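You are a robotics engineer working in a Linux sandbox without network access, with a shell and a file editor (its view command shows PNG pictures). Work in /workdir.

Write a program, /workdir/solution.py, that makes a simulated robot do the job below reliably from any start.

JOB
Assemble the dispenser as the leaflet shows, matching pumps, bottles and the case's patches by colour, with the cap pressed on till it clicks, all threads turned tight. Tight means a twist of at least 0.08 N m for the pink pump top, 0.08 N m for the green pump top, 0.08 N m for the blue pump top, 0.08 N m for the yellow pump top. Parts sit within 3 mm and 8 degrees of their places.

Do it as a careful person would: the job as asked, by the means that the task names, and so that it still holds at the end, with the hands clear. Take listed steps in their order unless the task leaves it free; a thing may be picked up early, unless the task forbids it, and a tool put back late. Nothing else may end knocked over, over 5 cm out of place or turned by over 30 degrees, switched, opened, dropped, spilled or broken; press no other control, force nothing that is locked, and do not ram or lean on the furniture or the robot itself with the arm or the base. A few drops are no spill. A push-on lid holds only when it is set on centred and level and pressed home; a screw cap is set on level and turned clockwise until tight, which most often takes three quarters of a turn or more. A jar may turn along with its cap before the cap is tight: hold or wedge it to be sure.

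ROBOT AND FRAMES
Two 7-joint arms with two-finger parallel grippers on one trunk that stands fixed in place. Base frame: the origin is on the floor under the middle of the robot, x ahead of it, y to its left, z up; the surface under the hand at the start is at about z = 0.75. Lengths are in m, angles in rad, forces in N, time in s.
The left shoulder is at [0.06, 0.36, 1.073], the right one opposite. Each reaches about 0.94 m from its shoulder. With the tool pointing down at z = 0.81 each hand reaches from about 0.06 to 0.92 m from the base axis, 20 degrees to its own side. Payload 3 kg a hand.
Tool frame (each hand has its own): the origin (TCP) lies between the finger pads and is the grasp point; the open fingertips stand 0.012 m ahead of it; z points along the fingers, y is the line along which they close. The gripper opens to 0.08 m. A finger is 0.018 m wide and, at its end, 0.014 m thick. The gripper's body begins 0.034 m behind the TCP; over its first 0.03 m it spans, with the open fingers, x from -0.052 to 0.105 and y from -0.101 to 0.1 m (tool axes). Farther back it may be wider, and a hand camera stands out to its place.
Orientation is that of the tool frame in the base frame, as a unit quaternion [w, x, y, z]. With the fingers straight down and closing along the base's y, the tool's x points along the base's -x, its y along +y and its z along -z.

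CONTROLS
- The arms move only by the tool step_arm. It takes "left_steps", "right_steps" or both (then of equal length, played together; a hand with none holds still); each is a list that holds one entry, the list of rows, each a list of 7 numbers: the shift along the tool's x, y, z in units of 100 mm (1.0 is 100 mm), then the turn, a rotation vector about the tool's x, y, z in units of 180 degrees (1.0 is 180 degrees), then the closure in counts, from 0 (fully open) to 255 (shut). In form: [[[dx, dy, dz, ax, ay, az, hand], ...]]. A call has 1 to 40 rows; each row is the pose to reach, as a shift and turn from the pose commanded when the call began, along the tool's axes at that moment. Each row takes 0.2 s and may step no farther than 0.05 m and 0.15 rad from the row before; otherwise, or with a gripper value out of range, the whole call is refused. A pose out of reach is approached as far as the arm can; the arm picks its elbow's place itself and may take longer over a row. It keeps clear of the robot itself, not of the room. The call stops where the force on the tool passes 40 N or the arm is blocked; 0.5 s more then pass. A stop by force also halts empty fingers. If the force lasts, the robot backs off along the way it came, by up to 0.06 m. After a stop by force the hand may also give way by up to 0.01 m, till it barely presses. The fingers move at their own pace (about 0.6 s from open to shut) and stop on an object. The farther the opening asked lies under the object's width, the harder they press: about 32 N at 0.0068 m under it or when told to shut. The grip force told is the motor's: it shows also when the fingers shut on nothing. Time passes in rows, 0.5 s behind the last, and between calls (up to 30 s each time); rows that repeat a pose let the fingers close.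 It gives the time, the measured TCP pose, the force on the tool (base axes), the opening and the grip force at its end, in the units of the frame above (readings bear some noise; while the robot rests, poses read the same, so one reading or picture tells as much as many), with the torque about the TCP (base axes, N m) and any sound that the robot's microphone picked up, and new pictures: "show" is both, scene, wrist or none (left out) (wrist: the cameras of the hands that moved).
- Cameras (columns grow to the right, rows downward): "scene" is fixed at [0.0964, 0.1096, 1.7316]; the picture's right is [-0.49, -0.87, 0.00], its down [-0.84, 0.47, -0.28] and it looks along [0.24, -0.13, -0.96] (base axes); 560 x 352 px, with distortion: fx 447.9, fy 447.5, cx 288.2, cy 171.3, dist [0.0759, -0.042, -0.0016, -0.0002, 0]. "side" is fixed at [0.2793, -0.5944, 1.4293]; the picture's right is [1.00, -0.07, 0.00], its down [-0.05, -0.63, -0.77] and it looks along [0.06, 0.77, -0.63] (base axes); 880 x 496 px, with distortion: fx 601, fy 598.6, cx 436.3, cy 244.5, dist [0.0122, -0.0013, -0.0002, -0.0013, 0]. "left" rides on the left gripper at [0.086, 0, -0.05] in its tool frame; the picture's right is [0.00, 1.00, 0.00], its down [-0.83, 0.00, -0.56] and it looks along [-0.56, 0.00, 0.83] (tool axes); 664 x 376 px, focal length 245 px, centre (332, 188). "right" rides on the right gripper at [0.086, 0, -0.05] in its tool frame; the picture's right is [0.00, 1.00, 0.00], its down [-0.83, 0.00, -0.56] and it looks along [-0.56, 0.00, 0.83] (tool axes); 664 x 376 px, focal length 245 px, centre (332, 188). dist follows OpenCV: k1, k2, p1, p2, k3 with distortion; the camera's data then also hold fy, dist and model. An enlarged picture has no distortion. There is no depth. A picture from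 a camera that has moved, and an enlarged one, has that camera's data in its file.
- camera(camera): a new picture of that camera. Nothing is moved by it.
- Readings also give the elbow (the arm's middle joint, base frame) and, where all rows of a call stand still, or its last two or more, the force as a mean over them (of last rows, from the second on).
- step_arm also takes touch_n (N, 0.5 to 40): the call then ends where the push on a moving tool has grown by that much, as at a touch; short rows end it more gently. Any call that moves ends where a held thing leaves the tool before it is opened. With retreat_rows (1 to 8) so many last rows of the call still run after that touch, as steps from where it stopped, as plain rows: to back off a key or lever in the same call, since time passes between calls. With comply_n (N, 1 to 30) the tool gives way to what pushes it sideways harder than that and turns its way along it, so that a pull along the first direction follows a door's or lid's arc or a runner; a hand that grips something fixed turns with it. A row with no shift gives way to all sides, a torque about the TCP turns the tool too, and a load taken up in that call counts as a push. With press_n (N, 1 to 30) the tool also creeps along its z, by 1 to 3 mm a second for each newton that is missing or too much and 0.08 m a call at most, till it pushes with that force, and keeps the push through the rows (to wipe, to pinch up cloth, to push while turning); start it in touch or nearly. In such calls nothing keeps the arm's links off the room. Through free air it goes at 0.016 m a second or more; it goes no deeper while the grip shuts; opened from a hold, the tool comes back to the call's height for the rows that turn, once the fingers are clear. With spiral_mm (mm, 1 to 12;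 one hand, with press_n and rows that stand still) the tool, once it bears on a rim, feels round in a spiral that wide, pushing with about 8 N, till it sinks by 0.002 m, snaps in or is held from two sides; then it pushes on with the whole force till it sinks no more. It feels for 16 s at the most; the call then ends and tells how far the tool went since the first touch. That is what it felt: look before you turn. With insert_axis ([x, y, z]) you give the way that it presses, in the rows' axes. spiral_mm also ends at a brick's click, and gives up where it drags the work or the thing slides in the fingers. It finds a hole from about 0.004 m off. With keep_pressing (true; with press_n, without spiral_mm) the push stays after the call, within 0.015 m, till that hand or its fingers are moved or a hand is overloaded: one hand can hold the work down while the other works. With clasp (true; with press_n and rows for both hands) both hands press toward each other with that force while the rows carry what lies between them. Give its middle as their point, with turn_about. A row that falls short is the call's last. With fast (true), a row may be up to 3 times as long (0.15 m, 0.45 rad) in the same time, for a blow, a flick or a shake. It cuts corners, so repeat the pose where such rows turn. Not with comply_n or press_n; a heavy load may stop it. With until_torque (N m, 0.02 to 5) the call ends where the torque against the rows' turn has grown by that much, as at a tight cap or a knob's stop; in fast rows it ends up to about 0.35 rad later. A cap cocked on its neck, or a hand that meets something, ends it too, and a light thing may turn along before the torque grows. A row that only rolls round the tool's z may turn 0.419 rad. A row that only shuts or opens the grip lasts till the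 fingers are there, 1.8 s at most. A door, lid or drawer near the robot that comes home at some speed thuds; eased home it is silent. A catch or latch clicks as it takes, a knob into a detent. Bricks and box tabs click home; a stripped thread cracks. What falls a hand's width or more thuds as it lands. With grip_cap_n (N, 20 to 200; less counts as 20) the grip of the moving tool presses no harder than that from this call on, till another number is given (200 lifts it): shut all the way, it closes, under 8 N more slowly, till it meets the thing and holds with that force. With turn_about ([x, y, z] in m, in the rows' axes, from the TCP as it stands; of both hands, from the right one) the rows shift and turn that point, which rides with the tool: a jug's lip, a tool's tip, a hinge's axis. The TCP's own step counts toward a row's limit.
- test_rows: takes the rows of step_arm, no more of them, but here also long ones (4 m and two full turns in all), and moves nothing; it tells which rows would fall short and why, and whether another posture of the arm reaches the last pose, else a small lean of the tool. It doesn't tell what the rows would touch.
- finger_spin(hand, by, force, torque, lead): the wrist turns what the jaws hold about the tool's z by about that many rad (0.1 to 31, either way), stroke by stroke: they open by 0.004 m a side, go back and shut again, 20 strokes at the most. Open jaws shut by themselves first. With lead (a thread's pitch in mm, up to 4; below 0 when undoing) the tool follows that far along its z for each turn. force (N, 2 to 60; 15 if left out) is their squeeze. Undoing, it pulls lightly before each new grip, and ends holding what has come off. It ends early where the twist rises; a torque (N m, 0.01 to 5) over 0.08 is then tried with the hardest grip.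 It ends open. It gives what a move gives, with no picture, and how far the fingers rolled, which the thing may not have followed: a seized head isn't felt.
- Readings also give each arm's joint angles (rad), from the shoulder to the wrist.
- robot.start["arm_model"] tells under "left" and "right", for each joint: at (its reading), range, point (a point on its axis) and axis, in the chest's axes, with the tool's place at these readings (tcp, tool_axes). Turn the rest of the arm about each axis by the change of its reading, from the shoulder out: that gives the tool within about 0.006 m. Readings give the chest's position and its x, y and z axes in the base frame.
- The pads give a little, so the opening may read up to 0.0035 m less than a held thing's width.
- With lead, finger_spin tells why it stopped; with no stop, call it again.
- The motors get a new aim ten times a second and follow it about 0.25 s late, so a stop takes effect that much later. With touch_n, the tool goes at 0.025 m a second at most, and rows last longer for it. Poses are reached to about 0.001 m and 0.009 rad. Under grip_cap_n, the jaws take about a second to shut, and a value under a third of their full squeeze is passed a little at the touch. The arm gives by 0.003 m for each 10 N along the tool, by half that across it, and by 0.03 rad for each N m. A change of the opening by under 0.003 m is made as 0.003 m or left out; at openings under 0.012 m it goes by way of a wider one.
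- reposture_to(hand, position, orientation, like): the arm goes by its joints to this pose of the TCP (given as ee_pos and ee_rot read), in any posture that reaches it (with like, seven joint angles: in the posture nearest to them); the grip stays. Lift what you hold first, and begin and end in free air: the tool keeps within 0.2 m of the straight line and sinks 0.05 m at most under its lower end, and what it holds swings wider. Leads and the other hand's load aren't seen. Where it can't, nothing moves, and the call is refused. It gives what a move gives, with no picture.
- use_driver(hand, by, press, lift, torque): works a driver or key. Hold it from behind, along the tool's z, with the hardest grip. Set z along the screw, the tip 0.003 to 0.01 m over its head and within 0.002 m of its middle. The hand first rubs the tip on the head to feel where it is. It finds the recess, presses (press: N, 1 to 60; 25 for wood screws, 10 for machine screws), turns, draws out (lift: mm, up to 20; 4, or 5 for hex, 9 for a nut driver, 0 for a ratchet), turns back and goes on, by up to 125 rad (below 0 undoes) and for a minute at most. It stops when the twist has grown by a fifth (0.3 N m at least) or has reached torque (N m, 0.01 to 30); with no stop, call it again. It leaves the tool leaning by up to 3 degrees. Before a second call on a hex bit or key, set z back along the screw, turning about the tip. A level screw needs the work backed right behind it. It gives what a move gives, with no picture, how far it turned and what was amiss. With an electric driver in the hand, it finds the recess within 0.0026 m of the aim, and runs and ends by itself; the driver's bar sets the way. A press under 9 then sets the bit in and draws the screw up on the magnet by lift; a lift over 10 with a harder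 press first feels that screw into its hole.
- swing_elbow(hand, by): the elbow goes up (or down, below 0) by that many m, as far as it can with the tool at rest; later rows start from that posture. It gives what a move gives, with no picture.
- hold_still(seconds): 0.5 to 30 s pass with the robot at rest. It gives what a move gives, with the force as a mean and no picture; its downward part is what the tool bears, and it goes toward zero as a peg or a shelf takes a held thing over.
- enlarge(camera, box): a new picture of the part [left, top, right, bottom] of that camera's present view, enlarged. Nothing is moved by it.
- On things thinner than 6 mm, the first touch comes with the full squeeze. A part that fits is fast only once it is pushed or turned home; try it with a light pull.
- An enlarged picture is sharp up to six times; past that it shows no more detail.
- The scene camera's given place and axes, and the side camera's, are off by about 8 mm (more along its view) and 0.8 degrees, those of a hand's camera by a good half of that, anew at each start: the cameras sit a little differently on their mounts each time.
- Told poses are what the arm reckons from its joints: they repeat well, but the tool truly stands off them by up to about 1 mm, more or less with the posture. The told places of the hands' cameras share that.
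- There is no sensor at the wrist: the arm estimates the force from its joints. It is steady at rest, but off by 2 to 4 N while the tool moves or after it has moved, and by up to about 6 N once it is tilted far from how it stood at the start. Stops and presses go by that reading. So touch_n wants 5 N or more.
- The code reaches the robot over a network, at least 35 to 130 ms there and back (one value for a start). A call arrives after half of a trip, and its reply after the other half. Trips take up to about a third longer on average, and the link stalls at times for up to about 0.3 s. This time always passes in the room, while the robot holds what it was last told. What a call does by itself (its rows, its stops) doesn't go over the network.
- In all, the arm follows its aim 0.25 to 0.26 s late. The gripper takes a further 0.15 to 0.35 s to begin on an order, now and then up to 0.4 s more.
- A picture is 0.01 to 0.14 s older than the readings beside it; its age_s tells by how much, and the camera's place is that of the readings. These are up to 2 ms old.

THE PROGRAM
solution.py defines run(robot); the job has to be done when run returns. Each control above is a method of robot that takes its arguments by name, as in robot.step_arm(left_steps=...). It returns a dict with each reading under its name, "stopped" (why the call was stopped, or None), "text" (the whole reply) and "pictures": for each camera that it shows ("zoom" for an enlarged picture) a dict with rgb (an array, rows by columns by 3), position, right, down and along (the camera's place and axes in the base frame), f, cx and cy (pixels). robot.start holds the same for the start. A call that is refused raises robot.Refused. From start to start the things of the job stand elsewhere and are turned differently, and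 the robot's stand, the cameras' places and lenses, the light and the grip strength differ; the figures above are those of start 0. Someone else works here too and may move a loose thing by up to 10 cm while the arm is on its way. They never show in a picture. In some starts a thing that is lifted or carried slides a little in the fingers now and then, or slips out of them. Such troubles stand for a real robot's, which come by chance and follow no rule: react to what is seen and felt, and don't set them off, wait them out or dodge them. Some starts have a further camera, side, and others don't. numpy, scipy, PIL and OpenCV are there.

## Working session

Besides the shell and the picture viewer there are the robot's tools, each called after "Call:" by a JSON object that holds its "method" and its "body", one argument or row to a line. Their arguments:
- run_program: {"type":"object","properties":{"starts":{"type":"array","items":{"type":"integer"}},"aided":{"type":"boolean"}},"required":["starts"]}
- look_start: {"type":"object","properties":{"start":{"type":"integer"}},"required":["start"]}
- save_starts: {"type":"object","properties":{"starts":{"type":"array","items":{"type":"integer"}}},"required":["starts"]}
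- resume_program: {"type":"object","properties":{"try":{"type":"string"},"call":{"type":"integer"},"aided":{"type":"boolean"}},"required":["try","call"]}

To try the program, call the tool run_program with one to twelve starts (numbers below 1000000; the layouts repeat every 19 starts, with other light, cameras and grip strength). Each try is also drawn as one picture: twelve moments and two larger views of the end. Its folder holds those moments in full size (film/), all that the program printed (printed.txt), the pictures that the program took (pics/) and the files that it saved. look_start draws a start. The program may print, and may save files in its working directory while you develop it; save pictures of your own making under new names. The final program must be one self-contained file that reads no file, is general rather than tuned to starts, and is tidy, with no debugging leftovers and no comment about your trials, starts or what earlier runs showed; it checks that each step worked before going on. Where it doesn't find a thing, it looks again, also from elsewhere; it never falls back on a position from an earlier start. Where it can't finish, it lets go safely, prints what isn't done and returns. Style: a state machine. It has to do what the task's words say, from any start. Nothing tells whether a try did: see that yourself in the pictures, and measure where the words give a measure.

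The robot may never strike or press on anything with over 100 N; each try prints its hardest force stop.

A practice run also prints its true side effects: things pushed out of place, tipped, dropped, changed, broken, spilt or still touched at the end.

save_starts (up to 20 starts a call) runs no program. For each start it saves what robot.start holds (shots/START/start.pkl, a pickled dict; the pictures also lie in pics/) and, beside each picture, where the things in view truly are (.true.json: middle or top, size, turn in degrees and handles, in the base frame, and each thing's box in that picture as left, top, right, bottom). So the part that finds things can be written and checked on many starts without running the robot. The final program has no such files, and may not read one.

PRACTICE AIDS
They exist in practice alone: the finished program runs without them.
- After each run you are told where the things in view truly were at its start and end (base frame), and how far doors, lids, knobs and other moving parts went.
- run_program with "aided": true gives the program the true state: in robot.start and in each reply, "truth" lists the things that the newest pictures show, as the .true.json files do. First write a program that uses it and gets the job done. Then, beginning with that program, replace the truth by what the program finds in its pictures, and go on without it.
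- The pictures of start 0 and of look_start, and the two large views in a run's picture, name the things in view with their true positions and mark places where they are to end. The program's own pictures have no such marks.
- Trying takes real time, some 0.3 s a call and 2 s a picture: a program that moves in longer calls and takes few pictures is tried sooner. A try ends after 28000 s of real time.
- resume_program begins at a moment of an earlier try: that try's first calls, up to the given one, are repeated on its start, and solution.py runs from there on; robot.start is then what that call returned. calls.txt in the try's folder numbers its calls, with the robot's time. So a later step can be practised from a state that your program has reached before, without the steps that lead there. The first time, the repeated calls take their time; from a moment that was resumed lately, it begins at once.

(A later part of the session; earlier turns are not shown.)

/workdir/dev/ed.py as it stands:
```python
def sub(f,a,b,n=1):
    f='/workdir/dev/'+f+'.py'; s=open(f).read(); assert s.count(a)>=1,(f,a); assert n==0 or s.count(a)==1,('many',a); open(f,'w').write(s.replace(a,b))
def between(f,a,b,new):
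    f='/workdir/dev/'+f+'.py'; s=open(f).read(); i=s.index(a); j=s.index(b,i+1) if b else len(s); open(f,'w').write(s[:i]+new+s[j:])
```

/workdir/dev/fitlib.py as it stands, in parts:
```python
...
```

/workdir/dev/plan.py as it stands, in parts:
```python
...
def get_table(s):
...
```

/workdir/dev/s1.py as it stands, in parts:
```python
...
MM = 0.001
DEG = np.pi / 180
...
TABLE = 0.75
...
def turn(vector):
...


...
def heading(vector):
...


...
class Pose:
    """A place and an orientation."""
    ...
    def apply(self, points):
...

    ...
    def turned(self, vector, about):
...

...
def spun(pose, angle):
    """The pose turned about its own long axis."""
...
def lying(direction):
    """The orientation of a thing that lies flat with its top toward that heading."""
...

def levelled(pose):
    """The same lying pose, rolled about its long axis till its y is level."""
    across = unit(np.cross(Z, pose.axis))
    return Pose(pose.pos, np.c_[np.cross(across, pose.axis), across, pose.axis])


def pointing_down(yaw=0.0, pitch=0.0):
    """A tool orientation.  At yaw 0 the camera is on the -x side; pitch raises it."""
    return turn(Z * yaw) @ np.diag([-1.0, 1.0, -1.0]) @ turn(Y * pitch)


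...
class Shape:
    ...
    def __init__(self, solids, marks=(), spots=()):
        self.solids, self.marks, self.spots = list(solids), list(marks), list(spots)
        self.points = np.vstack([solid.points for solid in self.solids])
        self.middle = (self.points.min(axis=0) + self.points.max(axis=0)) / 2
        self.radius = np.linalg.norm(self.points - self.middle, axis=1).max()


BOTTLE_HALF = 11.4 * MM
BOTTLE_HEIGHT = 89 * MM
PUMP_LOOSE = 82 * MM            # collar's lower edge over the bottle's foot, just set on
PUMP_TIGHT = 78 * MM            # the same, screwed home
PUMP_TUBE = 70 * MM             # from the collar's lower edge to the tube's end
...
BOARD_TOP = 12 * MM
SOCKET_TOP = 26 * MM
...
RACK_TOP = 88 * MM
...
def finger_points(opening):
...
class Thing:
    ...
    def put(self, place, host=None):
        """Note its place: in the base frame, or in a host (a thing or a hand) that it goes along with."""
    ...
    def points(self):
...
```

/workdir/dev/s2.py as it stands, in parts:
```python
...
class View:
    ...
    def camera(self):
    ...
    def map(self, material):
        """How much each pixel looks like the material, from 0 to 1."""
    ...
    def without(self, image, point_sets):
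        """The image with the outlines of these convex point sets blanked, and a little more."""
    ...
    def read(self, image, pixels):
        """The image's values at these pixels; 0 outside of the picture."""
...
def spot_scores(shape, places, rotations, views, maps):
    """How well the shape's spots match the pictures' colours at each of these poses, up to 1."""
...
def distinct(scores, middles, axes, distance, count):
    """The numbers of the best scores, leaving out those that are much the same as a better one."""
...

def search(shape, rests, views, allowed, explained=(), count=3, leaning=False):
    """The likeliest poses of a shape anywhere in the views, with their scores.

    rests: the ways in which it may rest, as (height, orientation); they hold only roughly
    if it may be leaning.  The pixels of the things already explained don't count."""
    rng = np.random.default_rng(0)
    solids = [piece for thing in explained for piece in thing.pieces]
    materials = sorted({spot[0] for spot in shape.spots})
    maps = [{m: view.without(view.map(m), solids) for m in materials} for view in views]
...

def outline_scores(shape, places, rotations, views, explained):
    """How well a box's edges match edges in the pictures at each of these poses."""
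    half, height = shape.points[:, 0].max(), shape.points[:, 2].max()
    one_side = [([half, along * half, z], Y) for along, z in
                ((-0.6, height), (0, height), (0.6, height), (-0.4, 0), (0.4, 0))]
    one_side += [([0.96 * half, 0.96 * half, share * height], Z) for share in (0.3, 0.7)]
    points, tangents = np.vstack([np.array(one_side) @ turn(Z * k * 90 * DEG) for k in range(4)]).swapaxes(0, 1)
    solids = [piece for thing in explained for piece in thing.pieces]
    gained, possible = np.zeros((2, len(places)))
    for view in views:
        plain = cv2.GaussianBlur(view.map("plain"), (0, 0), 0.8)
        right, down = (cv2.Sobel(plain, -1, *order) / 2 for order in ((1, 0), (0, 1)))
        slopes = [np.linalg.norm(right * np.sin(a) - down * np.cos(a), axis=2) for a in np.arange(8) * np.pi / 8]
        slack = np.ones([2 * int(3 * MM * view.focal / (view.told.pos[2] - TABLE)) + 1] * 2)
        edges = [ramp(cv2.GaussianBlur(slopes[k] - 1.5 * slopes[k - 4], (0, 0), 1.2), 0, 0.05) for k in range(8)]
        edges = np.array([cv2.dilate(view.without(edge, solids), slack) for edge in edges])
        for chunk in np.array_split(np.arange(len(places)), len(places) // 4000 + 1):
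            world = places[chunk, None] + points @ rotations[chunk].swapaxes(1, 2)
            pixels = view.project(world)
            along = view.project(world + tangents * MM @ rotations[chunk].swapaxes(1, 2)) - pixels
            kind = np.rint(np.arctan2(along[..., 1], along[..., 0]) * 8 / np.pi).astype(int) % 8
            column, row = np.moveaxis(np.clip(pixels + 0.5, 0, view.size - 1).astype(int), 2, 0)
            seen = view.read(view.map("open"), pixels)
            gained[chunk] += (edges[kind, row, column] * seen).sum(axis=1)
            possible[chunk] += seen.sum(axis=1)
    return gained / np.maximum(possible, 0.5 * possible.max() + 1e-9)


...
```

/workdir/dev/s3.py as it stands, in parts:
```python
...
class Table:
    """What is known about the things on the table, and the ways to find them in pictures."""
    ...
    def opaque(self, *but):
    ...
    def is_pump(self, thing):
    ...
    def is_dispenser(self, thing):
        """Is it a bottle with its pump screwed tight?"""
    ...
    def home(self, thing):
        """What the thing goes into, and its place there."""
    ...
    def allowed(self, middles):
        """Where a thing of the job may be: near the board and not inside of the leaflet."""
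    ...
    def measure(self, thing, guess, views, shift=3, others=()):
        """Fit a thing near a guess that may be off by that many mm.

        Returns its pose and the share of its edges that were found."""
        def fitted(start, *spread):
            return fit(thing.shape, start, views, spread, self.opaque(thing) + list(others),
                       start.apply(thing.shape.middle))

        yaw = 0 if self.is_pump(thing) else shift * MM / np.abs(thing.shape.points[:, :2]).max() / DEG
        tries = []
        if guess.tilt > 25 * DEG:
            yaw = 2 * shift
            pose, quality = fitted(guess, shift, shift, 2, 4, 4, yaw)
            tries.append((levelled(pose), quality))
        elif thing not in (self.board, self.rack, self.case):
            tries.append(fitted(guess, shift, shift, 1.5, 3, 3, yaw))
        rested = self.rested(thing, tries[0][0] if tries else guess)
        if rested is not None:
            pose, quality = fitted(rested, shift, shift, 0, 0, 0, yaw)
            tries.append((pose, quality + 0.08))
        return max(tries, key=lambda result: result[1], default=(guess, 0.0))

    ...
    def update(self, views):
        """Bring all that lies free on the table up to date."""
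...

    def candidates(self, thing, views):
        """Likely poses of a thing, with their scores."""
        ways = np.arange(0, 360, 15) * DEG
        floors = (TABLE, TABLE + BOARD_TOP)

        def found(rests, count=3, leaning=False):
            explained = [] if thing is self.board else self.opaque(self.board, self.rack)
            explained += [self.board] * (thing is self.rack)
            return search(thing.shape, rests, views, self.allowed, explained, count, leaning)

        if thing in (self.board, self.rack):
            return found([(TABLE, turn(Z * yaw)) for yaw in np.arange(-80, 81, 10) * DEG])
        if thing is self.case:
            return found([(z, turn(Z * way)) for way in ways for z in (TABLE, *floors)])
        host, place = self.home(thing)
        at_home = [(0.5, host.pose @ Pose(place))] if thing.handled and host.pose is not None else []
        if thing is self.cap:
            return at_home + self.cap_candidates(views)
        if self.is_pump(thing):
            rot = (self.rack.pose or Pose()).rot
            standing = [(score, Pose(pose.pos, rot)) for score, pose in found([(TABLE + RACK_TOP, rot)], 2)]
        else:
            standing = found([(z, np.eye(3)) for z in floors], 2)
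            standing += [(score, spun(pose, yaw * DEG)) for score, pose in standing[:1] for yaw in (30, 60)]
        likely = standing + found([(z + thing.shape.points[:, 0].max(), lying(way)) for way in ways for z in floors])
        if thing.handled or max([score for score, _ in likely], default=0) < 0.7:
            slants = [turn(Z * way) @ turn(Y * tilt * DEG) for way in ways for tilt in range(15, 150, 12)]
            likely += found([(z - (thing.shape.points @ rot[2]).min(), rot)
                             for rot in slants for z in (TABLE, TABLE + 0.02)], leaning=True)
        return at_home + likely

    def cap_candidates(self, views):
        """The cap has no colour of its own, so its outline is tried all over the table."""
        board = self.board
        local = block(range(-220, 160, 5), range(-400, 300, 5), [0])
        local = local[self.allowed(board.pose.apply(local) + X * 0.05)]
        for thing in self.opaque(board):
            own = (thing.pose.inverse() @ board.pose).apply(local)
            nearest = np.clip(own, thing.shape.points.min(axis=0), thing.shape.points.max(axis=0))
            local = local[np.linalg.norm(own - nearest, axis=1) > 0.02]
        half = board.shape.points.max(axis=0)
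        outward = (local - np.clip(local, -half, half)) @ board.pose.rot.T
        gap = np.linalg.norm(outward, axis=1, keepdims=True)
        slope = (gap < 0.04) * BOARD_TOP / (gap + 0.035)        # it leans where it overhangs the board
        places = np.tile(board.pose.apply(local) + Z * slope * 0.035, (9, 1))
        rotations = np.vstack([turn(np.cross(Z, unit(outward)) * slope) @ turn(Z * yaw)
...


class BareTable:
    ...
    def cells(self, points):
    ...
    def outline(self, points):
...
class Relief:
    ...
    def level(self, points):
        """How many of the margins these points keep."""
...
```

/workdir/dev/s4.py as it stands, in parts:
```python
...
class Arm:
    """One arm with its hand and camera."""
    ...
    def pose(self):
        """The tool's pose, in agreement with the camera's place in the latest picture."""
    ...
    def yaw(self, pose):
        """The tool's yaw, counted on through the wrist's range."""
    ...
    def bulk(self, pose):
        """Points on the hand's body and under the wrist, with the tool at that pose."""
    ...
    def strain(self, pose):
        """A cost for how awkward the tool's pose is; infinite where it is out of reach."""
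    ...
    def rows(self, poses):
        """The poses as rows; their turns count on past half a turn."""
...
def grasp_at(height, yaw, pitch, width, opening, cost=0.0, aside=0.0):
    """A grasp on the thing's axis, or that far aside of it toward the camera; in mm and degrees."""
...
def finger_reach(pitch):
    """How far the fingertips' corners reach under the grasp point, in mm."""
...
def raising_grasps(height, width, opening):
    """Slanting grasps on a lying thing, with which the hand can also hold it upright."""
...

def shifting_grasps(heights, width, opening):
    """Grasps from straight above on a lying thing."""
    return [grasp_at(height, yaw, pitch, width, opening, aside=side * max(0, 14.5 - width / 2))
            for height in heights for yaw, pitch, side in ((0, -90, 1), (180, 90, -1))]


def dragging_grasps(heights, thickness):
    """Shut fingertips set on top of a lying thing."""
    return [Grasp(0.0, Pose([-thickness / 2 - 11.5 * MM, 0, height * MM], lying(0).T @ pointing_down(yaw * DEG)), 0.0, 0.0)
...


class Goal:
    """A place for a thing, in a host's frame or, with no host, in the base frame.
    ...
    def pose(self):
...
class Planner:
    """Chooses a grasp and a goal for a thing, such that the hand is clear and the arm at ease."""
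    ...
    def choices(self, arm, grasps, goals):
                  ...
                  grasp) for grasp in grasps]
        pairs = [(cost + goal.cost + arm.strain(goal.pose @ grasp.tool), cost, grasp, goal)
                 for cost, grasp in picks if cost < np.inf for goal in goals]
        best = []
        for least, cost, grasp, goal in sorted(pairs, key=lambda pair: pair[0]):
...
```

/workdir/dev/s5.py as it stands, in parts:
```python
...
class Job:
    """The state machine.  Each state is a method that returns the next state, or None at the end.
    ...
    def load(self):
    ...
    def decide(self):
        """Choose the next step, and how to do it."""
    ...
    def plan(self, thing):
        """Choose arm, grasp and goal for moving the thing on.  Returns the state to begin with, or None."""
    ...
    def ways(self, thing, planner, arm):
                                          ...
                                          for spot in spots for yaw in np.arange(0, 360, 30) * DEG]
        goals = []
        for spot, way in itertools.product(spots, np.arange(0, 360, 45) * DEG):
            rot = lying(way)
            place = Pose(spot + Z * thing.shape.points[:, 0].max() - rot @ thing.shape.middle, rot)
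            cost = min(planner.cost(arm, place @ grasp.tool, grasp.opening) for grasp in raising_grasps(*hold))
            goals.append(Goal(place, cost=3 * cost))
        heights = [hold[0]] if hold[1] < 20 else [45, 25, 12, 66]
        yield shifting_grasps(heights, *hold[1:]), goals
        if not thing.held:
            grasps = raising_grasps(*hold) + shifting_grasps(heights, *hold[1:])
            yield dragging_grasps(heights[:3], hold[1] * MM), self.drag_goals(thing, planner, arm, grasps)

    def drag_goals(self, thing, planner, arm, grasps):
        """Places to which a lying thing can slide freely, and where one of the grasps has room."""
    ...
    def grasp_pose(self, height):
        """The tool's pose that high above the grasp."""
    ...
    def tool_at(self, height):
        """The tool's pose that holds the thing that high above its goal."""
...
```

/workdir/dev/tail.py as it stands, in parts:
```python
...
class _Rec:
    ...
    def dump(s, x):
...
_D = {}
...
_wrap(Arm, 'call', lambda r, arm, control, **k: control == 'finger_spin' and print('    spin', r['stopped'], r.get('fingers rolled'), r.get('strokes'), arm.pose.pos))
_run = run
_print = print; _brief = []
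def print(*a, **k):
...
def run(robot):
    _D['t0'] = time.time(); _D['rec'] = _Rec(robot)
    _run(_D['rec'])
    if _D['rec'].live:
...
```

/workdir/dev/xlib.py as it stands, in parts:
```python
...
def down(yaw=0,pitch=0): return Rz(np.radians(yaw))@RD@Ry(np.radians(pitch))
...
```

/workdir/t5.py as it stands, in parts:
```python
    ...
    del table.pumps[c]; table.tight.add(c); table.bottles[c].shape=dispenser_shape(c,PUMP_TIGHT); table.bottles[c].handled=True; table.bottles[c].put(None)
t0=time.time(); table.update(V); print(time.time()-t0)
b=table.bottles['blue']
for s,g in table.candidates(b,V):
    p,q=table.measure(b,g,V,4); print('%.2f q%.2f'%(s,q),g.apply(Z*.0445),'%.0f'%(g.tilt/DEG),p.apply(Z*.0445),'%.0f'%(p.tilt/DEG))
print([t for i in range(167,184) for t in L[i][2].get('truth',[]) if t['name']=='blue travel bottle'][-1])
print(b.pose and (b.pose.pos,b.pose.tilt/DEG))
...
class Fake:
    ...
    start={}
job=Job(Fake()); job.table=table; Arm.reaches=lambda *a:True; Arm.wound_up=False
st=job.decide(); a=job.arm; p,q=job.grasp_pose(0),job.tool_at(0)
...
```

View /workdir/v1.png

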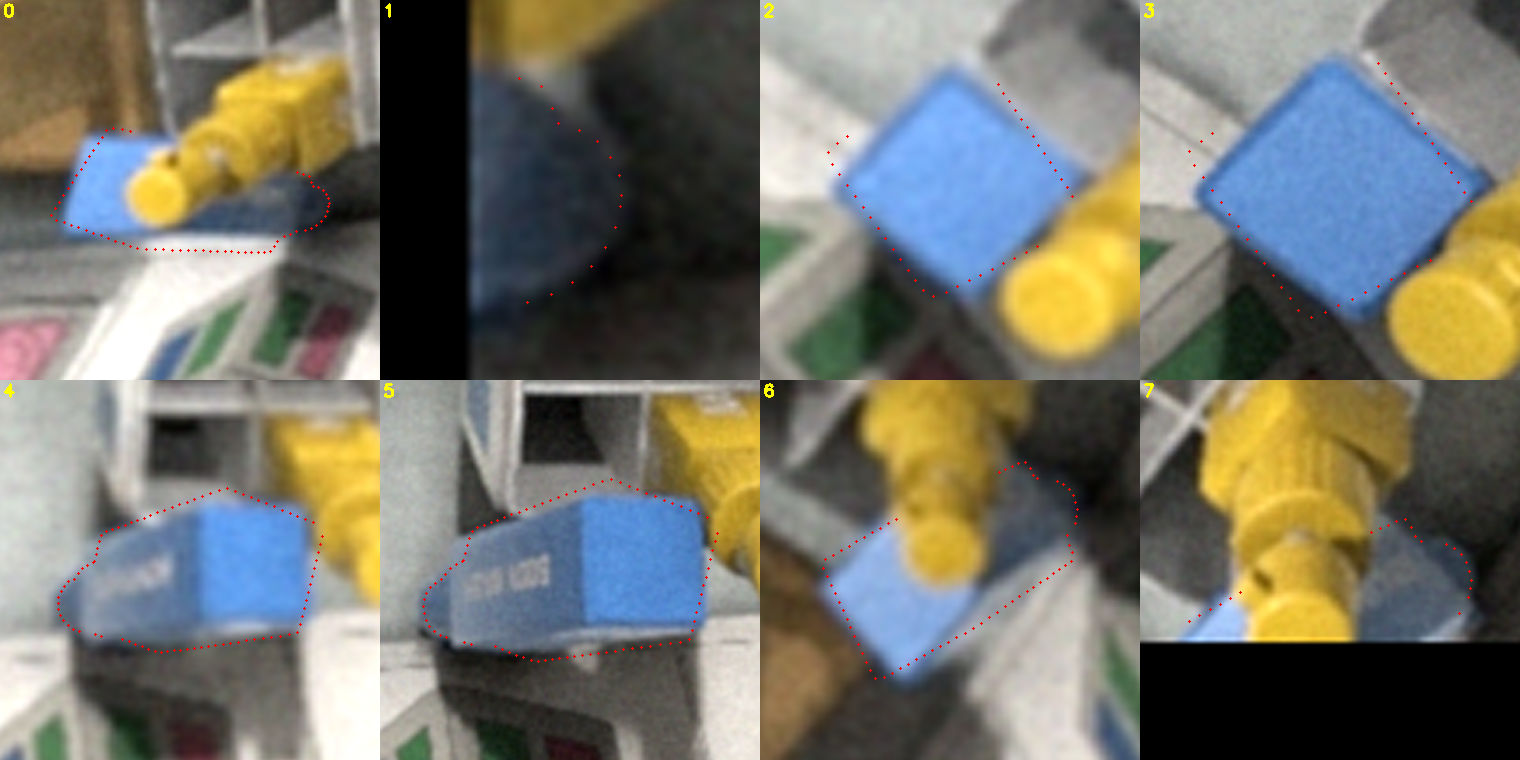

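```bash
cd /workdir; export OMP_NUM_THREADS=1 OPENBLAS_NUM_THREADS=1; cat > t3.py <<'E'
exec(open('/workdir/dev/ed.py').read())
between('s4','def shifting_grasps(','def dragging_grasps','''def shifting_grasps(heights, width, opening):
    """Grasps from above on a lying or leaning thing, with which it can be laid down flat."""
    return [grasp_at(height, 90 - 90 * side, side * (slant - 90), width, opening,
                     aside=side * max(0, finger_reach(slant) + 3.5 - width / 2))._replace(cost=3 + abs(slant) / 12)
            for height in heights for side in (1, -1) for slant in (0, 22, -22, 45, -45)]


''')
between('s1','def levelled(pose):','def pointing_down','''def levelled(pose, step):
    """The same lying pose, rolled about its long axis by whole steps till its x points down."""
    return spun(pose, step * round(heading(-pose.rot[2]) / step))


''')
sub('s3','tries.append((levelled(pose), quality))','tries.append((levelled(pose, DEG if self.is_pump(thing) else 90 * DEG), quality))')
sub('s3','''            likely += found([(z - (thing.shape.points @ rot[2]).min(), rot)
                             for rot in slants for z in (TABLE, TABLE + 0.02)], leaning=True)
''','''            leaning = found([(z - (thing.shape.points @ rot[2]).min(), rot)
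                             for rot in slants for z in (TABLE, TABLE + 0.02)], leaning=True)
            likely += leaning + [(score, spun(pose, roll * DEG)) for score, pose in leaning[:1] for roll in (30, 60)]
''')
sub('s3','for tilt in range(15, 150, 12)]','for tilt in range(15, 175, 12)]')
sub('s5','''        heights = [hold[0]] if hold[1] < 20 else [45, 25, 12, 66]
        yield shifting_grasps(heights, *hold[1:]), goals
        if not thing.held:
            grasps = raising_grasps(*hold) + shifting_grasps(heights, *hold[1:])
            yield dragging_grasps(heights[:3], hold[1] * MM), self.drag_goals(thing, planner, arm, grasps)
''','''        heights, width, opening = ([10], 19, 36) if table.is_pump(thing) else ([45, 25, 12, 66], 22.6, 38)
        yield shifting_grasps(heights, width, opening), goals
        if not thing.held:
            grasps = raising_grasps(*hold) + shifting_grasps(heights, width, opening)[::5]
            yield dragging_grasps(heights[:3], width * MM), self.drag_goals(thing, planner, arm, grasps)
''')
E
python3 t3.py; python3 - <<'E'
s=open('/workdir/t5.py').read()
s=s.replace("for s,g in table.candidates(b,V):","keep=b.pose; b.put(None); C=table.candidates(b,V)[-5:]; b.put(keep)\nfor s,g in C:")
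open('/workdir/t5.py','w').write(s)
E
time python3 t5.py
```

```text
10
21.894874334335327
0.71 q0.77 [0.4519 0.0652 0.8251] 151 [0.4574 0.0621 0.8127] 148
0.68 q0.52 [0.4593 0.0625 0.8101] 27 [0.4537 0.0669 0.8179] 29
0.64 q0.33 [0.4745 0.0568 0.7886] 29 [0.4656 0.0595 0.7951] 27
0.71 q0.74 [0.4519 0.0652 0.8251] 151 [0.4573 0.0621 0.8127] 148
0.71 q0.77 [0.4519 0.0652 0.8251] 151 [0.4573 0.0621 0.8128] 148
{'name': 'blue travel bottle', 'centre': [0.459, 0.062, 0.81], 'size': [0.023, 0.023, 0.089], 'yaw': -105.0, 'tilt': 148, 'foot_top_z': [0.764, 0.856]}
(array([0.4717, 0.0588, 0.7819]), np.float64(28.744435054022425))Traceback (most recent call last):
  File "/workdir/t5.py", line 23, in <module>
    st=job.decide(); a=job.arm; p,q=job.grasp_pose(0),job.tool_at(0)
  File "s5.py", line 149, in decide
Setback: there is no way to get at the blue bottle

real	1m22.801s
user	1m23.373s
sys	0m1.631s
```

```bash
cd /workdir; export OMP_NUM_THREADS=1 OPENBLAS_NUM_THREADS=1; cat > t3.py <<'E'
exec(open('/workdir/dev/ed.py').read())
sub('s3','''            likely += leaning + [(score, spun(pose, roll * DEG)) for score, pose in leaning[:1] for roll in (30, 60)]
''','''            for score, pose in leaning[:1]:         # the spots tell little of which end is which, and of its roll
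                ends = (pose, pose.turned(pose.rot[:, 1] * np.pi, pose.apply(thing.shape.middle)))
                leaning += [(score, spun(end, roll * DEG)) for end in ends for roll in (0, 30, 60)][1:]
            likely += leaning
''')
E
python3 t3.py; cat >> t5.py <<'E'
E
python3 - <<'E'
s=open('/workdir/t5.py').read()
i=s.index("keep=b.pose"); j=s.index("print([t for i in")
s=s[:i]+s[j:]
s=s.replace("job=Job(Fake())","pickle.dump(table,open('/tmp/lean.pkl','wb'))\njob=Job(Fake())")
s=s.replace("st=job.decide()","t0=time.time(); st=job.decide(); print(time.time()-t0)")
open('/workdir/t5.py','w').write(s)
E
time python3 t5.py
```

```text
10
24.356159210205078
{'name': 'blue travel bottle', 'centre': [0.459, 0.062, 0.81], 'size': [0.023, 0.023, 0.089], 'yaw': -105.0, 'tilt': 148, 'foot_top_z': [0.764, 0.856]}
(array([0.4717, 0.0588, 0.7819]), np.float64(28.744435054022425))Traceback (most recent call last):
  File "/workdir/t5.py", line 21, in <module>
    t0=time.time(); st=job.decide(); print(time.time()-t0); a=job.arm; p,q=job.grasp_pose(0),job.tool_at(0)
                       ~~~~~~~~~~^^
  File "s5.py", line 149, in decide
Setback: there is no way to get at the blue bottle

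real	1m26.323s
user	1m26.832s
sys	0m1.823s
```

```bash
cd /workdir; export OMP_NUM_THREADS=1 OPENBLAS_NUM_THREADS=1; python3 - <<'E'
s=open('/workdir/t5.py').read()
s=s[:s.index("t0=time.time(); table.update(V)")]
s+='''
_m=Table.measure
def measure(self,thing,guess,views,*a):
    r=_m(self,thing,guess,views,*a)
    if thing.name=='blue bottle': print('   ',guess.apply(Z*.0445),'%.0f'%(guess.tilt/DEG),'->',r[0].apply(Z*.0445),'%.0f q%.2f'%(r[0].tilt/DEG,r[1]))
    return r
Table.measure=measure
_c=Table.candidates
def cand(self,thing,views):
    t0=time.time(); r=_c(self,thing,views); print(thing.name,np.round([s for s,_ in r],2),'%.1f s'%(time.time()-t0)); return r
Table.candidates=cand
t0=time.time(); table.update(V); print(time.time()-t0)
'''
open('/workdir/t4.py','w').write(s)
E
time python3 t4.py
```

```text
10
yellow bottle [0.5  0.22 0.22 0.22 0.22 0.26 0.23 0.19 0.51 0.49 0.38 0.51 0.51 0.51 0.51 0.51] 3.1 s
blue bottle [0.5  0.39 0.37 0.39 0.39 0.36 0.36 0.36 0.71 0.7  0.64 0.71 0.71 0.71 0.71 0.71] 3.5 s
    [0.4322 0.0698 0.7965] 0 -> [0.4608 0.0601 0.8021] 27 q0.42
    [0.456  0.0622 0.8065] 0 -> [0.4578 0.0666 0.8096] 26 q0.38
    [ 0.5561 -0.1275  0.7945] 0 -> [ 0.5657 -0.1383  0.7945] 0 q0.18
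    [0.456  0.0622 0.8065] 0 -> [0.4593 0.0613 0.8064] 27 q0.44
    [0.456  0.0622 0.8065] 0 -> [0.4568 0.0638 0.8107] 27 q0.42
    [ 0.5618 -0.1373  0.7734] 90 -> [ 0.5603 -0.141   0.7734] 90 q0.25
    [ 0.5676 -0.1574  0.7734] 90 -> [ 0.5739 -0.1654  0.7734] 90 q0.21
    [0.4751 0.0208 0.7734] 90 -> [0.4584 0.0102 0.7734] 90 q0.27
    [0.4535 0.066  0.8222] 25 -> [0.4522 0.0678 0.8209] 29 q0.53
    [0.4463 0.0678 0.8381] 150 -> [0.4473 0.0641 0.8356] 151 q0.39
    [0.4749 0.0565 0.7885] 31 -> [0.4654 0.0592 0.7953] 27 q0.34
    [0.4535 0.066  0.8222] 25 -> [0.4521 0.0674 0.821 ] 29 q0.56
    [0.4535 0.066  0.8222] 25 -> [0.4516 0.0676 0.8194] 27 q0.40
    [0.4442 0.0678 0.8422] 155 -> [0.445  0.0655 0.8397] 152 q0.41
    [0.4442 0.0678 0.8422] 155 -> [0.4429 0.0649 0.8395] 150 q0.27
    [0.4442 0.0678 0.8422] 155 -> [0.4443 0.0665 0.8405] 152 q0.36
green bottle [0.87 0.59 0.87 0.87 0.48 0.47 0.45] 1.8 s
25.700344800949097
real	1m22.008s
user	1m22.322s
sys	0m1.756s
```

```bash
cd /workdir; export OMP_NUM_THREADS=1 OPENBLAS_NUM_THREADS=1; cat > t3.py <<'E'
exec(open('/workdir/dev/ed.py').read())
between('s2','def search(','def outline_scores','''def search(shape, floors, turns, views, allowed, explained=(), count=3, leaning=False):
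    """The likeliest poses of a shape anywhere in the views, with their scores.

    It rests with its lowest point on one of the floors, turned in about one of these ways;
    its slope is theirs unless it is leaning.  The pixels of things already explained don't count."""
    rng = np.random.default_rng(0)
    solids = [piece for thing in explained for piece in thing.pieces]
    materials = sorted({spot[0] for spot in shape.spots})
    maps = [{m: view.without(view.map(m), solids) for m in materials} for view in views]
    anchors = [(spot[0], spot[2].mean(axis=0)) for spot in shape.spots if spot[1] > 0]

    def depths(rotations):
        return -(rotations[:, 2] @ shape.points.T).min(axis=1)

    drawn = []
    for (view, view_maps), (material, anchor) in itertools.product(zip(views, maps), anchors):
        pixels = np.argwhere(view_maps[material] > 0.6)[:, ::-1]
        if len(pixels):
            draws = min(20 * len(pixels), 16000 // (len(views) * len(anchors))) * (3 if leaning else 1)
            rays, floor, rotations = view.rays(rng.choice(pixels, draws)), rng.choice(floors, draws), rng.choice(turns, draws)
            offsets = rotations @ anchor
            far = (floor + depths(rotations) + offsets[:, 2] - view.camera.pos[2]) / np.minimum(rays[:, 2], -0.05)
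            drawn.append((view.camera.pos + rays * far[:, None] - offsets, rotations, floor))
    if not drawn:
        return []
    places, rotations, floor = (np.concatenate(column) for column in zip(*drawn))
    for spread in (1, 0.5, 0.25, None):
        places[:, 2] = floor + depths(rotations)
        middles = places + rotations @ shape.middle
        keep = allowed(middles)
        places, rotations, middles, floor = places[keep], rotations[keep], middles[keep], floor[keep]
        if not len(places):
            return []
        scores = spot_scores(shape, places, rotations, views, maps)
        best = distinct(scores, middles, rotations[:, :, 2], 0.4 * shape.radius, 12 if spread else count)
        if spread is None:
            return [(scores[i], Pose(places[i], rotations[i])) for i in best]
        noise = rng.normal(size=(len(best), 200 if leaning else 80, 4)) * [1, 1, 1, leaning] * spread
        noise[:, 0] = 0
        best, noise = np.repeat(best, noise.shape[1]), noise.reshape(-1, 4)
        rotations = turn(noise[:, 2:3] * Z * 8 * DEG) @ rotations[best] @ turn(noise[:, 3:] * Y * 8 * DEG)
        places = middles[best] + noise[:, :3] * [1, 1, 0] * 0.1 * shape.radius - rotations @ shape.middle
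        floor = floor[best]


''')
between('s3','    def candidates(self','    def cap_candidates','''    def candidates(self, thing, views):
        """Likely poses of a thing, with their scores."""
        ways = np.arange(0, 360, 15) * DEG
        floors = [TABLE, TABLE + BOARD_TOP]

        def found(floors, turns, count=3, leaning=False):
            explained = [] if thing is self.board else self.opaque(self.board, self.rack)
            explained += [self.board] * (thing is self.rack)
            return search(thing.shape, floors, np.array(turns), views, self.allowed, explained, count, leaning)

        if thing in (self.board, self.rack):
            return found([TABLE], [turn(Z * yaw) for yaw in np.arange(-80, 81, 10) * DEG])
        if thing is self.case:
            return found([TABLE] + floors, [turn(Z * way) for way in ways])
        host, place = self.home(thing)
        at_home = [(0.5, host.pose @ Pose(place))] if thing.handled and host.pose is not None else []
        if thing is self.cap:
            return at_home + self.cap_candidates(views)
        if self.is_pump(thing):
            rot = (self.rack.pose or Pose()).rot
            likely = [(score, Pose(pose.pos, rot)) for score, pose in found([TABLE + RACK_TOP - PUMP_TUBE], [rot], 2)]
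        else:
            likely = found(floors, [np.eye(3)], 2)
            likely += [(score, spun(pose, yaw * DEG)) for score, pose in likely[:1] for yaw in (30, 60)]
        likely += found(floors, [lying(way) for way in ways])
        if thing.handled or max([score for score, _ in likely], default=0) < 0.7:
            slants = [turn(Z * way) @ turn(Y * tilt * DEG) for way in ways for tilt in range(15, 175, 12)]
            leaning = found([TABLE] + floors + [TABLE + SOCKET_TOP], slants, leaning=True)
            for score, pose in leaning[:1]:         # the spots tell little of which end is which, and of its roll
                ends = (pose, pose.turned(pose.rot[:, 1] * np.pi, pose.apply(thing.shape.middle)))
                leaning += [(score, spun(end, roll * DEG)) for end in ends for roll in (0, 30, 60)][1:]
            likely += leaning
        return at_home + likely

''')
E
python3 t3.py; time python3 t4.py
```

```text
10
yellow bottle [0.5  0.22 0.22 0.22 0.22 0.26 0.23 0.19 0.52 0.5  0.4  0.52 0.52 0.52 0.52 0.52] 5.9 s
blue bottle [0.5  0.38 0.37 0.38 0.38 0.39 0.39 0.37 0.71 0.69 0.65 0.71 0.71 0.71 0.71 0.71] 5.8 s
    [0.4322 0.0698 0.7965] 0 -> [0.4608 0.0601 0.8022] 27 q0.42
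    [ 0.5572 -0.1296  0.7945] 0 -> [ 0.564  -0.1493  0.7945] 0 q0.29
    [0.476  0.0499 0.7945] 0 -> [0.4634 0.061  0.7976] 24 q0.29
    [ 0.5572 -0.1296  0.7945] 0 -> [ 0.5669 -0.1386  0.7945] 0 q0.22
    [ 0.5572 -0.1296  0.7945] 0 -> [ 0.564  -0.1398  0.7945] 0 q0.20
    [ 0.5682 -0.1565  0.7734] 90 -> [ 0.5699 -0.1577  0.7716] 76 q0.23
    [ 0.5619 -0.1368  0.7734] 90 -> [ 0.56   -0.1299  0.7734] 90 q0.21
    [ 0.5661 -0.1586  0.7614] 90 -> [ 0.5688 -0.1557  0.7619] 97 q0.12
    [0.4549 0.0651 0.8198] 25 -> [0.4524 0.0675 0.8206] 29 q0.53
    [0.447  0.0674 0.8362] 149 -> [0.4568 0.0627 0.8141] 148 q0.73
    [0.4604 0.0607 0.8105] 150 -> [0.4578 0.0618 0.8117] 148 q0.78
    [0.4549 0.0651 0.8198] 25 -> [0.4523 0.0673 0.8204] 29 q0.56
    [0.4549 0.0651 0.8198] 25 -> [0.4515 0.0669 0.8177] 26 q0.38
    [0.4457 0.0669 0.8398] 155 -> [0.4466 0.0644 0.8369] 152 q0.37
    [0.4457 0.0669 0.8398] 155 -> [0.4445 0.0641 0.8366] 150 q0.30
    [0.4457 0.0669 0.8398] 155 -> [0.4462 0.0651 0.8369] 151 q0.40
green bottle [0.86 0.59 0.86 0.86 0.48 0.46 0.45] 1.6 s
30.87100887298584
real	1m41.546s
user	1m40.647s
sys	0m2.298s
```

```bash
cd /workdir; export OMP_NUM_THREADS=1 OPENBLAS_NUM_THREADS=1; (timeout 500 python3 t5.py > o1.txt 2>&1 &); cat > t4.py <<'E'
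import sys; sys.argv=['x']; exec(open('/workdir/dev/plan.py').read())
os.environ['FRESH']='1'
_c=Table.candidates
def cand(self,thing,views):
    t0=time.time(); r=_c(self,thing,views); print('  ',thing.name,'%.2f'%max([s for s,_ in r],default=0),len(r),'%.1fs'%(time.time()-t0),end=';'); return r
Table.candidates=cand
for s in (1,18,6): get_table(s)
E
timeout 560 python3 t4.py; cat o1.txt
```

```text
   board 0.85 3 0.2s;   rack 0.75 3 1.8s;   case 0.74 3 3.6s;   yellow bottle 0.71 7 2.8s;   blue bottle 0.87 7 2.7s;   pink bottle 0.89 7 2.6s;   green bottle 0.87 7 2.1s;   yellow pump 0.86 5 1.3s;   blue pump 0.97 5 1.4s;   pink pump 0.85 5 1.6s;   green pump 0.85 5 1.1s;   cap 0.77 10 4.3s;dz 0.4 then 0.1
start 1 cpu 86 board 0.4, rack 2.0, case 0.6, yellow bottle 0.7, blue bottle 0.6, pink bottle 0.5, green bottle 0.8, yellow pump 1.2, blue pump 1.0, pink pump 1.3, green pump 1.8, cap 0.6
   board 0.85 3 0.2s;   rack 0.79 3 1.2s;   case 0.82 3 2.8s;   yellow bottle 0.78 7 2.8s;   blue bottle 0.92 7 2.2s;   pink bottle 0.82 7 2.3s;   green bottle 0.84 7 1.7s;   yellow pump 0.80 5 0.9s;   blue pump 0.90 5 0.9s;   pink pump 0.82 5 1.1s;   green pump 0.82 5 1.4s;   cap 0.84 10 4.4s;dz -0.1 then -0.0
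start 18 cpu 83 board 0.9, rack 2.3, case 1.1, yellow bottle 1.2, blue bottle 1.3, pink bottle 1.3, green bottle 1.6, yellow pump 1.7, blue pump 1.7, pink pump 1.6, green pump 2.0, cap 1.8
   board 0.92 3 0.2s;   board 0.74 3 1.9s;   rack 0.78 3 1.7s;   case 0.81 3 3.7s;   yellow bottle 0.76 7 2.7s;   blue bottle 0.84 7 2.4s;   pink bottle 0.78 7 2.6s;   green bottle 0.91 7 2.3s;   yellow pump 0.76 5 1.1s;   blue pump 0.94 5 1.3s;   pink pump 0.83 5 1.3s;   green pump 0.77 5 1.0s;   cap 0.80 10 4.0s;dz -0.5 then -0.1
start 6 cpu 91 board 1.1, rack 1.8, case 0.4, yellow bottle 0.5, blue bottle 0.7, pink bottle 1.1, green bottle 1.7, yellow pump 1.3, blue pump 0.9, pink pump 1.0, green pump 0.8, cap 1.1
10
25.146331787109375
{'name': 'blue travel bottle', 'centre': [0.459, 0.062, 0.81], 'size': [0.023, 0.023, 0.089], 'yaw': -105.0, 'tilt': 148, 'foot_top_z': [0.764, 0.856]}
(array([0.4376, 0.074 , 0.8494]), np.float64(147.90697920717884))
Traceback (most recent call last):
  File "/workdir/t5.py", line 21, in <module>
    t0=time.time(); st=job.decide(); print(time.time()-t0); a=job.arm; p,q=job.grasp_pose(0),job.tool_at(0)
                       ~~~~~~~~~~^^
  File "s5.py", line 149, in decide
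Setback: there is no way to get at the blue bottle
```

```bash
cd /workdir; export OMP_NUM_THREADS=1 OPENBLAS_NUM_THREADS=1; cat > t4.py <<'E'
import sys; sys.argv=['x']; exec(open('/workdir/dev/plan.py').read())
table=pickle.load(open('/tmp/lean.pkl','rb')); b=table.bottles['blue']; job=Job(Fake()); job.table=table; a=job.arm
pl=Planner(table,b); print(table.leaflet.pose.pos,table.leaflet.pose.yaw/DEG,table.leaflet.margin, b.pose.rot)
for g in shifting_grasps([45,12],22.6,38):
    t=b.pose@g.tool
    print((g.tool.pos/MM).round(0),'lean %.0f yaw %.0f yz %.2f'%(180-t.tilt/DEG,a.yaw(t)/DEG,t.rot[2,1]),t.pos,a.strain(t),pl.relief.level(t.apply(finger_points(g.opening))),pl.relief.level(a.bulk(t)))
h=pl.relief.heights; c=table.bare.cells(b.middle); im=np.clip(h[c[0]-150:c[0]+150,c[1]-150:c[1]+150]*2000,0,255).astype(np.uint8); im=cv2.cvtColor(im,cv2.COLOR_GRAY2BGR)
for p in b.pieces: cv2.polylines(im,[table.bare.outline(p)-c[::-1]+150],True,(255,0,0))
cv2.imwrite('v1.png',cv2.resize(im[::-1,::-1],None,fx=2,fy=2))
E
python3 t4.py
```

```text
[0.5021 0.1012 0.75  ] -3.6743842980703616 0.01 [[-0.8525  0.2589  0.4541]
 [ 0.1419  0.9507 -0.2758]
 [-0.5031 -0.1707 -0.8472]]
[-3.  0. 45.] lean 60 yaw -15 yz -0.17 [0.4608 0.0612 0.8129] inf 2 0
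[-6.  0. 45.] lean 81 yaw -15 yz -0.17 [0.463  0.0608 0.8142] inf 3 0
[-6.  0. 45.] lean 38 yaw -15 yz -0.17 [0.463  0.0608 0.8142] 0.2562650950197253 2 0
[-6.  0. 45.] lean 104 yaw -15 yz -0.17 [0.4635 0.0607 0.8145] inf 2 0
[-6.  0. 45.] lean 17 yaw -15 yz -0.17 [0.4635 0.0607 0.8145] 0.21249408255632554 3 3
[-3.  0. 45.] lean 60 yaw -195 yz 0.17 [0.4608 0.0612 0.8129] inf 2 0
[-6.  0. 45.] lean 81 yaw -195 yz 0.17 [0.463  0.0608 0.8142] inf 3 0
[-6.  0. 45.] lean 38 yaw -195 yz 0.17 [0.463  0.0608 0.8142] 0.5704243603787047 2 0
[-6.  0. 45.] lean 104 yaw -195 yz 0.17 [0.4635 0.0607 0.8145] inf 2 0
[-6.  0. 45.] lean 17 yaw -195 yz 0.17 [0.4635 0.0607 0.8145] 0.5266533479153049 3 0
[-3.  0. 12.] lean 60 yaw -15 yz -0.17 [0.4458 0.0703 0.8408] inf 0 0
[-6.  0. 12.] lean 81 yaw -15 yz -0.17 [0.448  0.0699 0.8421] inf 0 0
[-6.  0. 12.] lean 38 yaw -15 yz -0.17 [0.448  0.0699 0.8421] 0.2557148325306985 0 0
[-6.  0. 12.] lean 104 yaw -15 yz -0.17 [0.4485 0.0698 0.8424] inf 0 0
[-6.  0. 12.] lean 17 yaw -15 yz -0.17 [0.4485 0.0698 0.8424] 0.21243839298350586 0 4
[-3.  0. 12.] lean 60 yaw -195 yz 0.17 [0.4458 0.0703 0.8408] inf 0 0
[-6.  0. 12.] lean 81 yaw -195 yz 0.17 [0.448  0.0699 0.8421] inf 0 0
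[-6.  0. 12.] lean 38 yaw -195 yz 0.17 [0.448  0.0699 0.8421] 0.569874097889678 0 0
[-6.  0. 12.] lean 104 yaw -195 yz 0.17 [0.4485 0.0698 0.8424] inf 0 0
[-6.  0. 12.] lean 17 yaw -195 yz 0.17 [0.4485 0.0698 0.8424] 0.5265976583424852 0 0
```

View /workdir/v1.png

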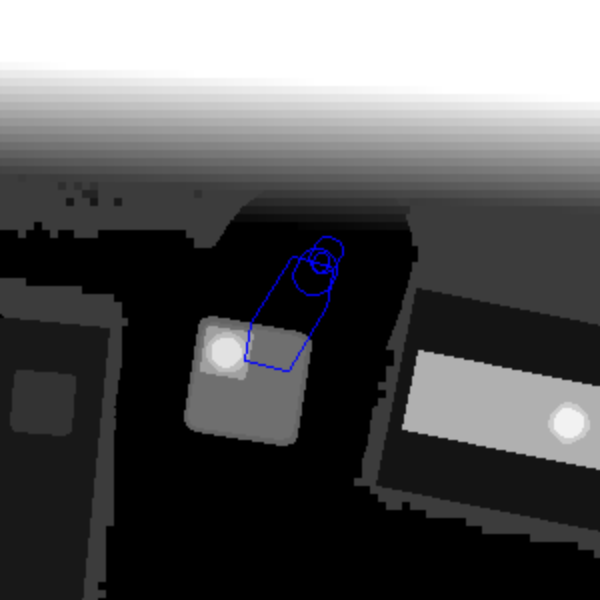

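```bash
cd /workdir; export OMP_NUM_THREADS=1 OPENBLAS_NUM_THREADS=1; cat > t3.py <<'E'
exec(open('/workdir/dev/ed.py').read())
sub('s5','''        goals = []
        for spot, way in itertools.product(spots, np.arange(0, 360, 45) * DEG):
            rot = lying(way)
            place = Pose(spot + Z * thing.shape.points[:, 0].max() - rot @ thing.shape.middle, rot)
            cost = min(planner.cost(arm, place @ grasp.tool, grasp.opening) for grasp in raising_grasps(*hold))
            goals.append(Goal(place, cost=3 * cost))
''','''        goals, slope = [], np.clip(thing.pose.tilt - 90 * DEG, -25 * DEG, 25 * DEG)
        for spot, way in itertools.product(spots, np.arange(0, 360, 45) * DEG):
            place = thing.shape.resting(spot, lying(way))
            cost = min(planner.cost(arm, place @ grasp.tool, grasp.opening) for grasp in raising_grasps(*hold))
            goals.append(Goal(place, cost=3 * cost))
            if abs(slope) > 15 * DEG:
                goals.append(Goal(thing.shape.resting(spot, place.rot @ turn(Y * slope)), cost=3 * cost + 5))
''')
sub('s1','''        self.radius = np.linalg.norm(self.points - self.middle, axis=1).max()
''','''        self.radius = np.linalg.norm(self.points - self.middle, axis=1).max()

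    def resting(self, spot, rot):
        """The pose in which it is turned so, with its middle over the spot and its lowest point level with it."""
        return Pose(spot - rot @ self.middle * [1, 1, 0] - Z * (self.points @ rot[2]).min(), rot)
''')
sub('s4','''        pairs = [(cost + goal.cost + arm.strain(goal.pose @ grasp.tool), cost, grasp, goal)
                 for cost, grasp in picks if cost < np.inf for goal in goals]
''','''        pairs = [(cost + goal.cost + arm.strain(goal.pose @ grasp.tool), cost, grasp, goal)
                 for cost, grasp in picks for goal in goals if cost + goal.cost < np.inf]
''')
sub('tail','''_run = run
''','''DROP = {}
_play = Arm.play
def _dropping_play(arm, rows, **options):
    d = _D.get('drop')
    if not d or options or len(rows) < 5 or not _D['rec'].live: return _play(arm, rows, **options)
    _D['drop'] = None; k = max(1, int(d * (len(rows) - 1))); c = max(0, int(255 * (1 - (arm.opening + 0.012) / 0.08)))
    print('DROP', _D['job'].thing.name, 'row', k, 'of', len(rows))
    _play(arm, rows[:k] + [r[:6] + [c] for r in (rows + rows[-1:] * 3)[k:k + 4]][:40 - k]); _play(arm, [[0] * 6 + [255]] * 2)
    return 'the held thing left the tool'
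Arm.play = _dropping_play
_travel = Job.travel
def _dropping_travel(job, target):
    _D['job'] = job; rng = _D['rng']; kind = job.thing.name.split()[-1] if not job.table.is_dispenser(job.thing) else 'dispenser'
    if job.load and _D['drops'] < DROP.get('most', 0) and rng.random() < DROP.get(kind, 0) and job.setbacks[job.step] == 0:
        _D['drop'] = rng.uniform(0.15, 1); _D['drops'] += 1
    try: _travel(job, target)
    finally: _D['drop'] = None
Job.travel = _dropping_travel
_run = run
''')
sub('tail','''    _D['t0'] = time.time(); _D['rec'] = _Rec(robot)
''','''    _D['t0'] = time.time(); _D['rec'] = _Rec(robot); _D['drops'] = 0
    _D['rng'] = np.random.default_rng(int(robot.start['pictures']['scene']['rgb'].sum()))
''')
sub('tail',"> 2600:","> 3300:")
E
python3 t3.py; cat dev/build.sh; cat > t4.py <<'E'
import sys; sys.argv=['x']; exec(open('/workdir/dev/plan.py').read())
table=pickle.load(open('/tmp/lean.pkl','rb')); job=Job(Fake()); job.table=table; Arm.reaches=lambda *a:True; Arm.wound_up=False
t0=time.time(); st=job.decide(); print(time.time()-t0); a=job.arm; p,q=job.grasp_pose(0),job.tool_at(0)
print(job.step,'grasp',(job.grasp.tool.pos/MM).round(0),'yaw %.0f lean %.0f'%(a.yaw(p)/DEG,180-p.tilt/DEG),'-> yaw %.0f lean %.0f'%(a.yaw(q)/DEG,180-q.tilt/DEG),job.goal.host.name if job.goal.host else job.goal.pose.pos,job.grasp.width)
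E
python3 t4.py; ls /tmp/tab*.pkl; timeout 500 python3 dev/plan.py 1 18 6 | grep -v "pump  " | cut -c1-170
```

```text
#!/bin/bash
cd /workdir
if [ "$1" = final ]; then cat dev/s[1-5].py > solution.py; else cat dev/s[1-5].py dev/tail.py > solution.py; fi
python3 -c "import ast;ast.parse(open('solution.py').read())" && wc -l solution.py
0.5768442153930664
move the blue bottle to the case grasp [-6.  0. 45.] yaw -15 lean 17 -> yaw -45 lean 20 [0.4138 0.6268 0.8029] 0.022600000000000002
/tmp/tab1.pkl
/tmp/tab12.pkl
/tmp/tab14.pkl
/tmp/tab17.pkl
/tmp/tab18.pkl
/tmp/tab2.pkl
/tmp/tab4.pkl
/tmp/tab5.pkl
/tmp/tab6.pkl
/tmp/tab7.pkl
/tmp/tab8.pkl
/tmp/tab9.pkl
   move the blue bottle                 grasp [ 0.  0. 68.] open 40 yaw 29 lean 0 -> yaw 0 lean 0 board cost 0.0 0.0 1.0 cpu 0.3
   move the pink bottle                 grasp [ 0.  0. 68.] open 31 yaw 38 lean 0 -> yaw -90 lean 0 board cost 0.3 0.2 1.2 cpu 0.2
   move the yellow bottle to the case   grasp [ 0.  0. 92.] open 36 yaw -46 lean 0 -> yaw -42 lean 0 case cost 0.0 0.1 0.1 cpu 0.4
   move the blue bottle to the case     grasp [ 0.  0. 92.] open 36 yaw -90 lean 0 -> yaw -87 lean 0 case cost 0.0 0.2 1.3 cpu 0.6
   move the pink bottle to the case     grasp [ 0.  0. 92.] open 36 yaw 0 lean 0 -> yaw 3 lean 0 case cost 0.0 0.0 0.5 cpu 0.7
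   move the green bottle                grasp [-6.  0. 66.] open 38 yaw 92 lean 45 -> yaw -90 lean 45 board cost 1.5 1.3 2.2 cpu 0.1
   move the green bottle to the case    grasp [-4. -4. 92.] open 36 yaw 45 lean 0 -> yaw 48 lean 0 case cost 0.5 0.1 1.7 cpu 1.1
   move the cap to the case             grasp [ 0.  0. 54.] open 80 yaw -14 lean 0 -> yaw 3 lean 0 case cost 0.0 0.8 0.1 cpu 0.1
   move the yellow bottle to the case   grasp [ 0.  0. 92.] open 36 yaw -2 lean 0 -> yaw -3 lean 0 case cost 0.0 0.1 0.0 cpu 0.7
   SETBACK move the blue bottle there is no way to get at the blue bottle
   move the yellow bottle to the case   grasp [ 0.  0. 92.] open 36 yaw 51 lean 0 -> yaw -71 lean 0 case cost 0.0 0.1 0.7 cpu 0.6
   move the blue bottle to the case     grasp [ 0.  0. 92.] open 36 yaw -85 lean 0 -> yaw 64 lean 0 case cost 0.0 0.1 1.0 cpu 0.6
   move the pink bottle to the case     grasp [ 0.  0. 92.] open 36 yaw -84 lean 0 -> yaw -26 lean 0 case cost 0.0 0.1 0.5 cpu 0.7
   move the green bottle                grasp [-6.  0. 66.] open 38 yaw 93 lean 41 -> yaw -85 lean 49 board cost 1.6 1.3 2.2 cpu 0.1
   move the green bottle to the case    grasp [-4. -4. 92.] open 36 yaw -40 lean 0 -> yaw -161 lean 0 case cost 0.5 0.1 1.8 cpu 0.8
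   move the cap to the case             grasp [ 0.  0. 54.] open 80 yaw 24 lean 0 -> yaw -26 lean 0 case cost 0.0 0.0 0.3 cpu 0.1
```

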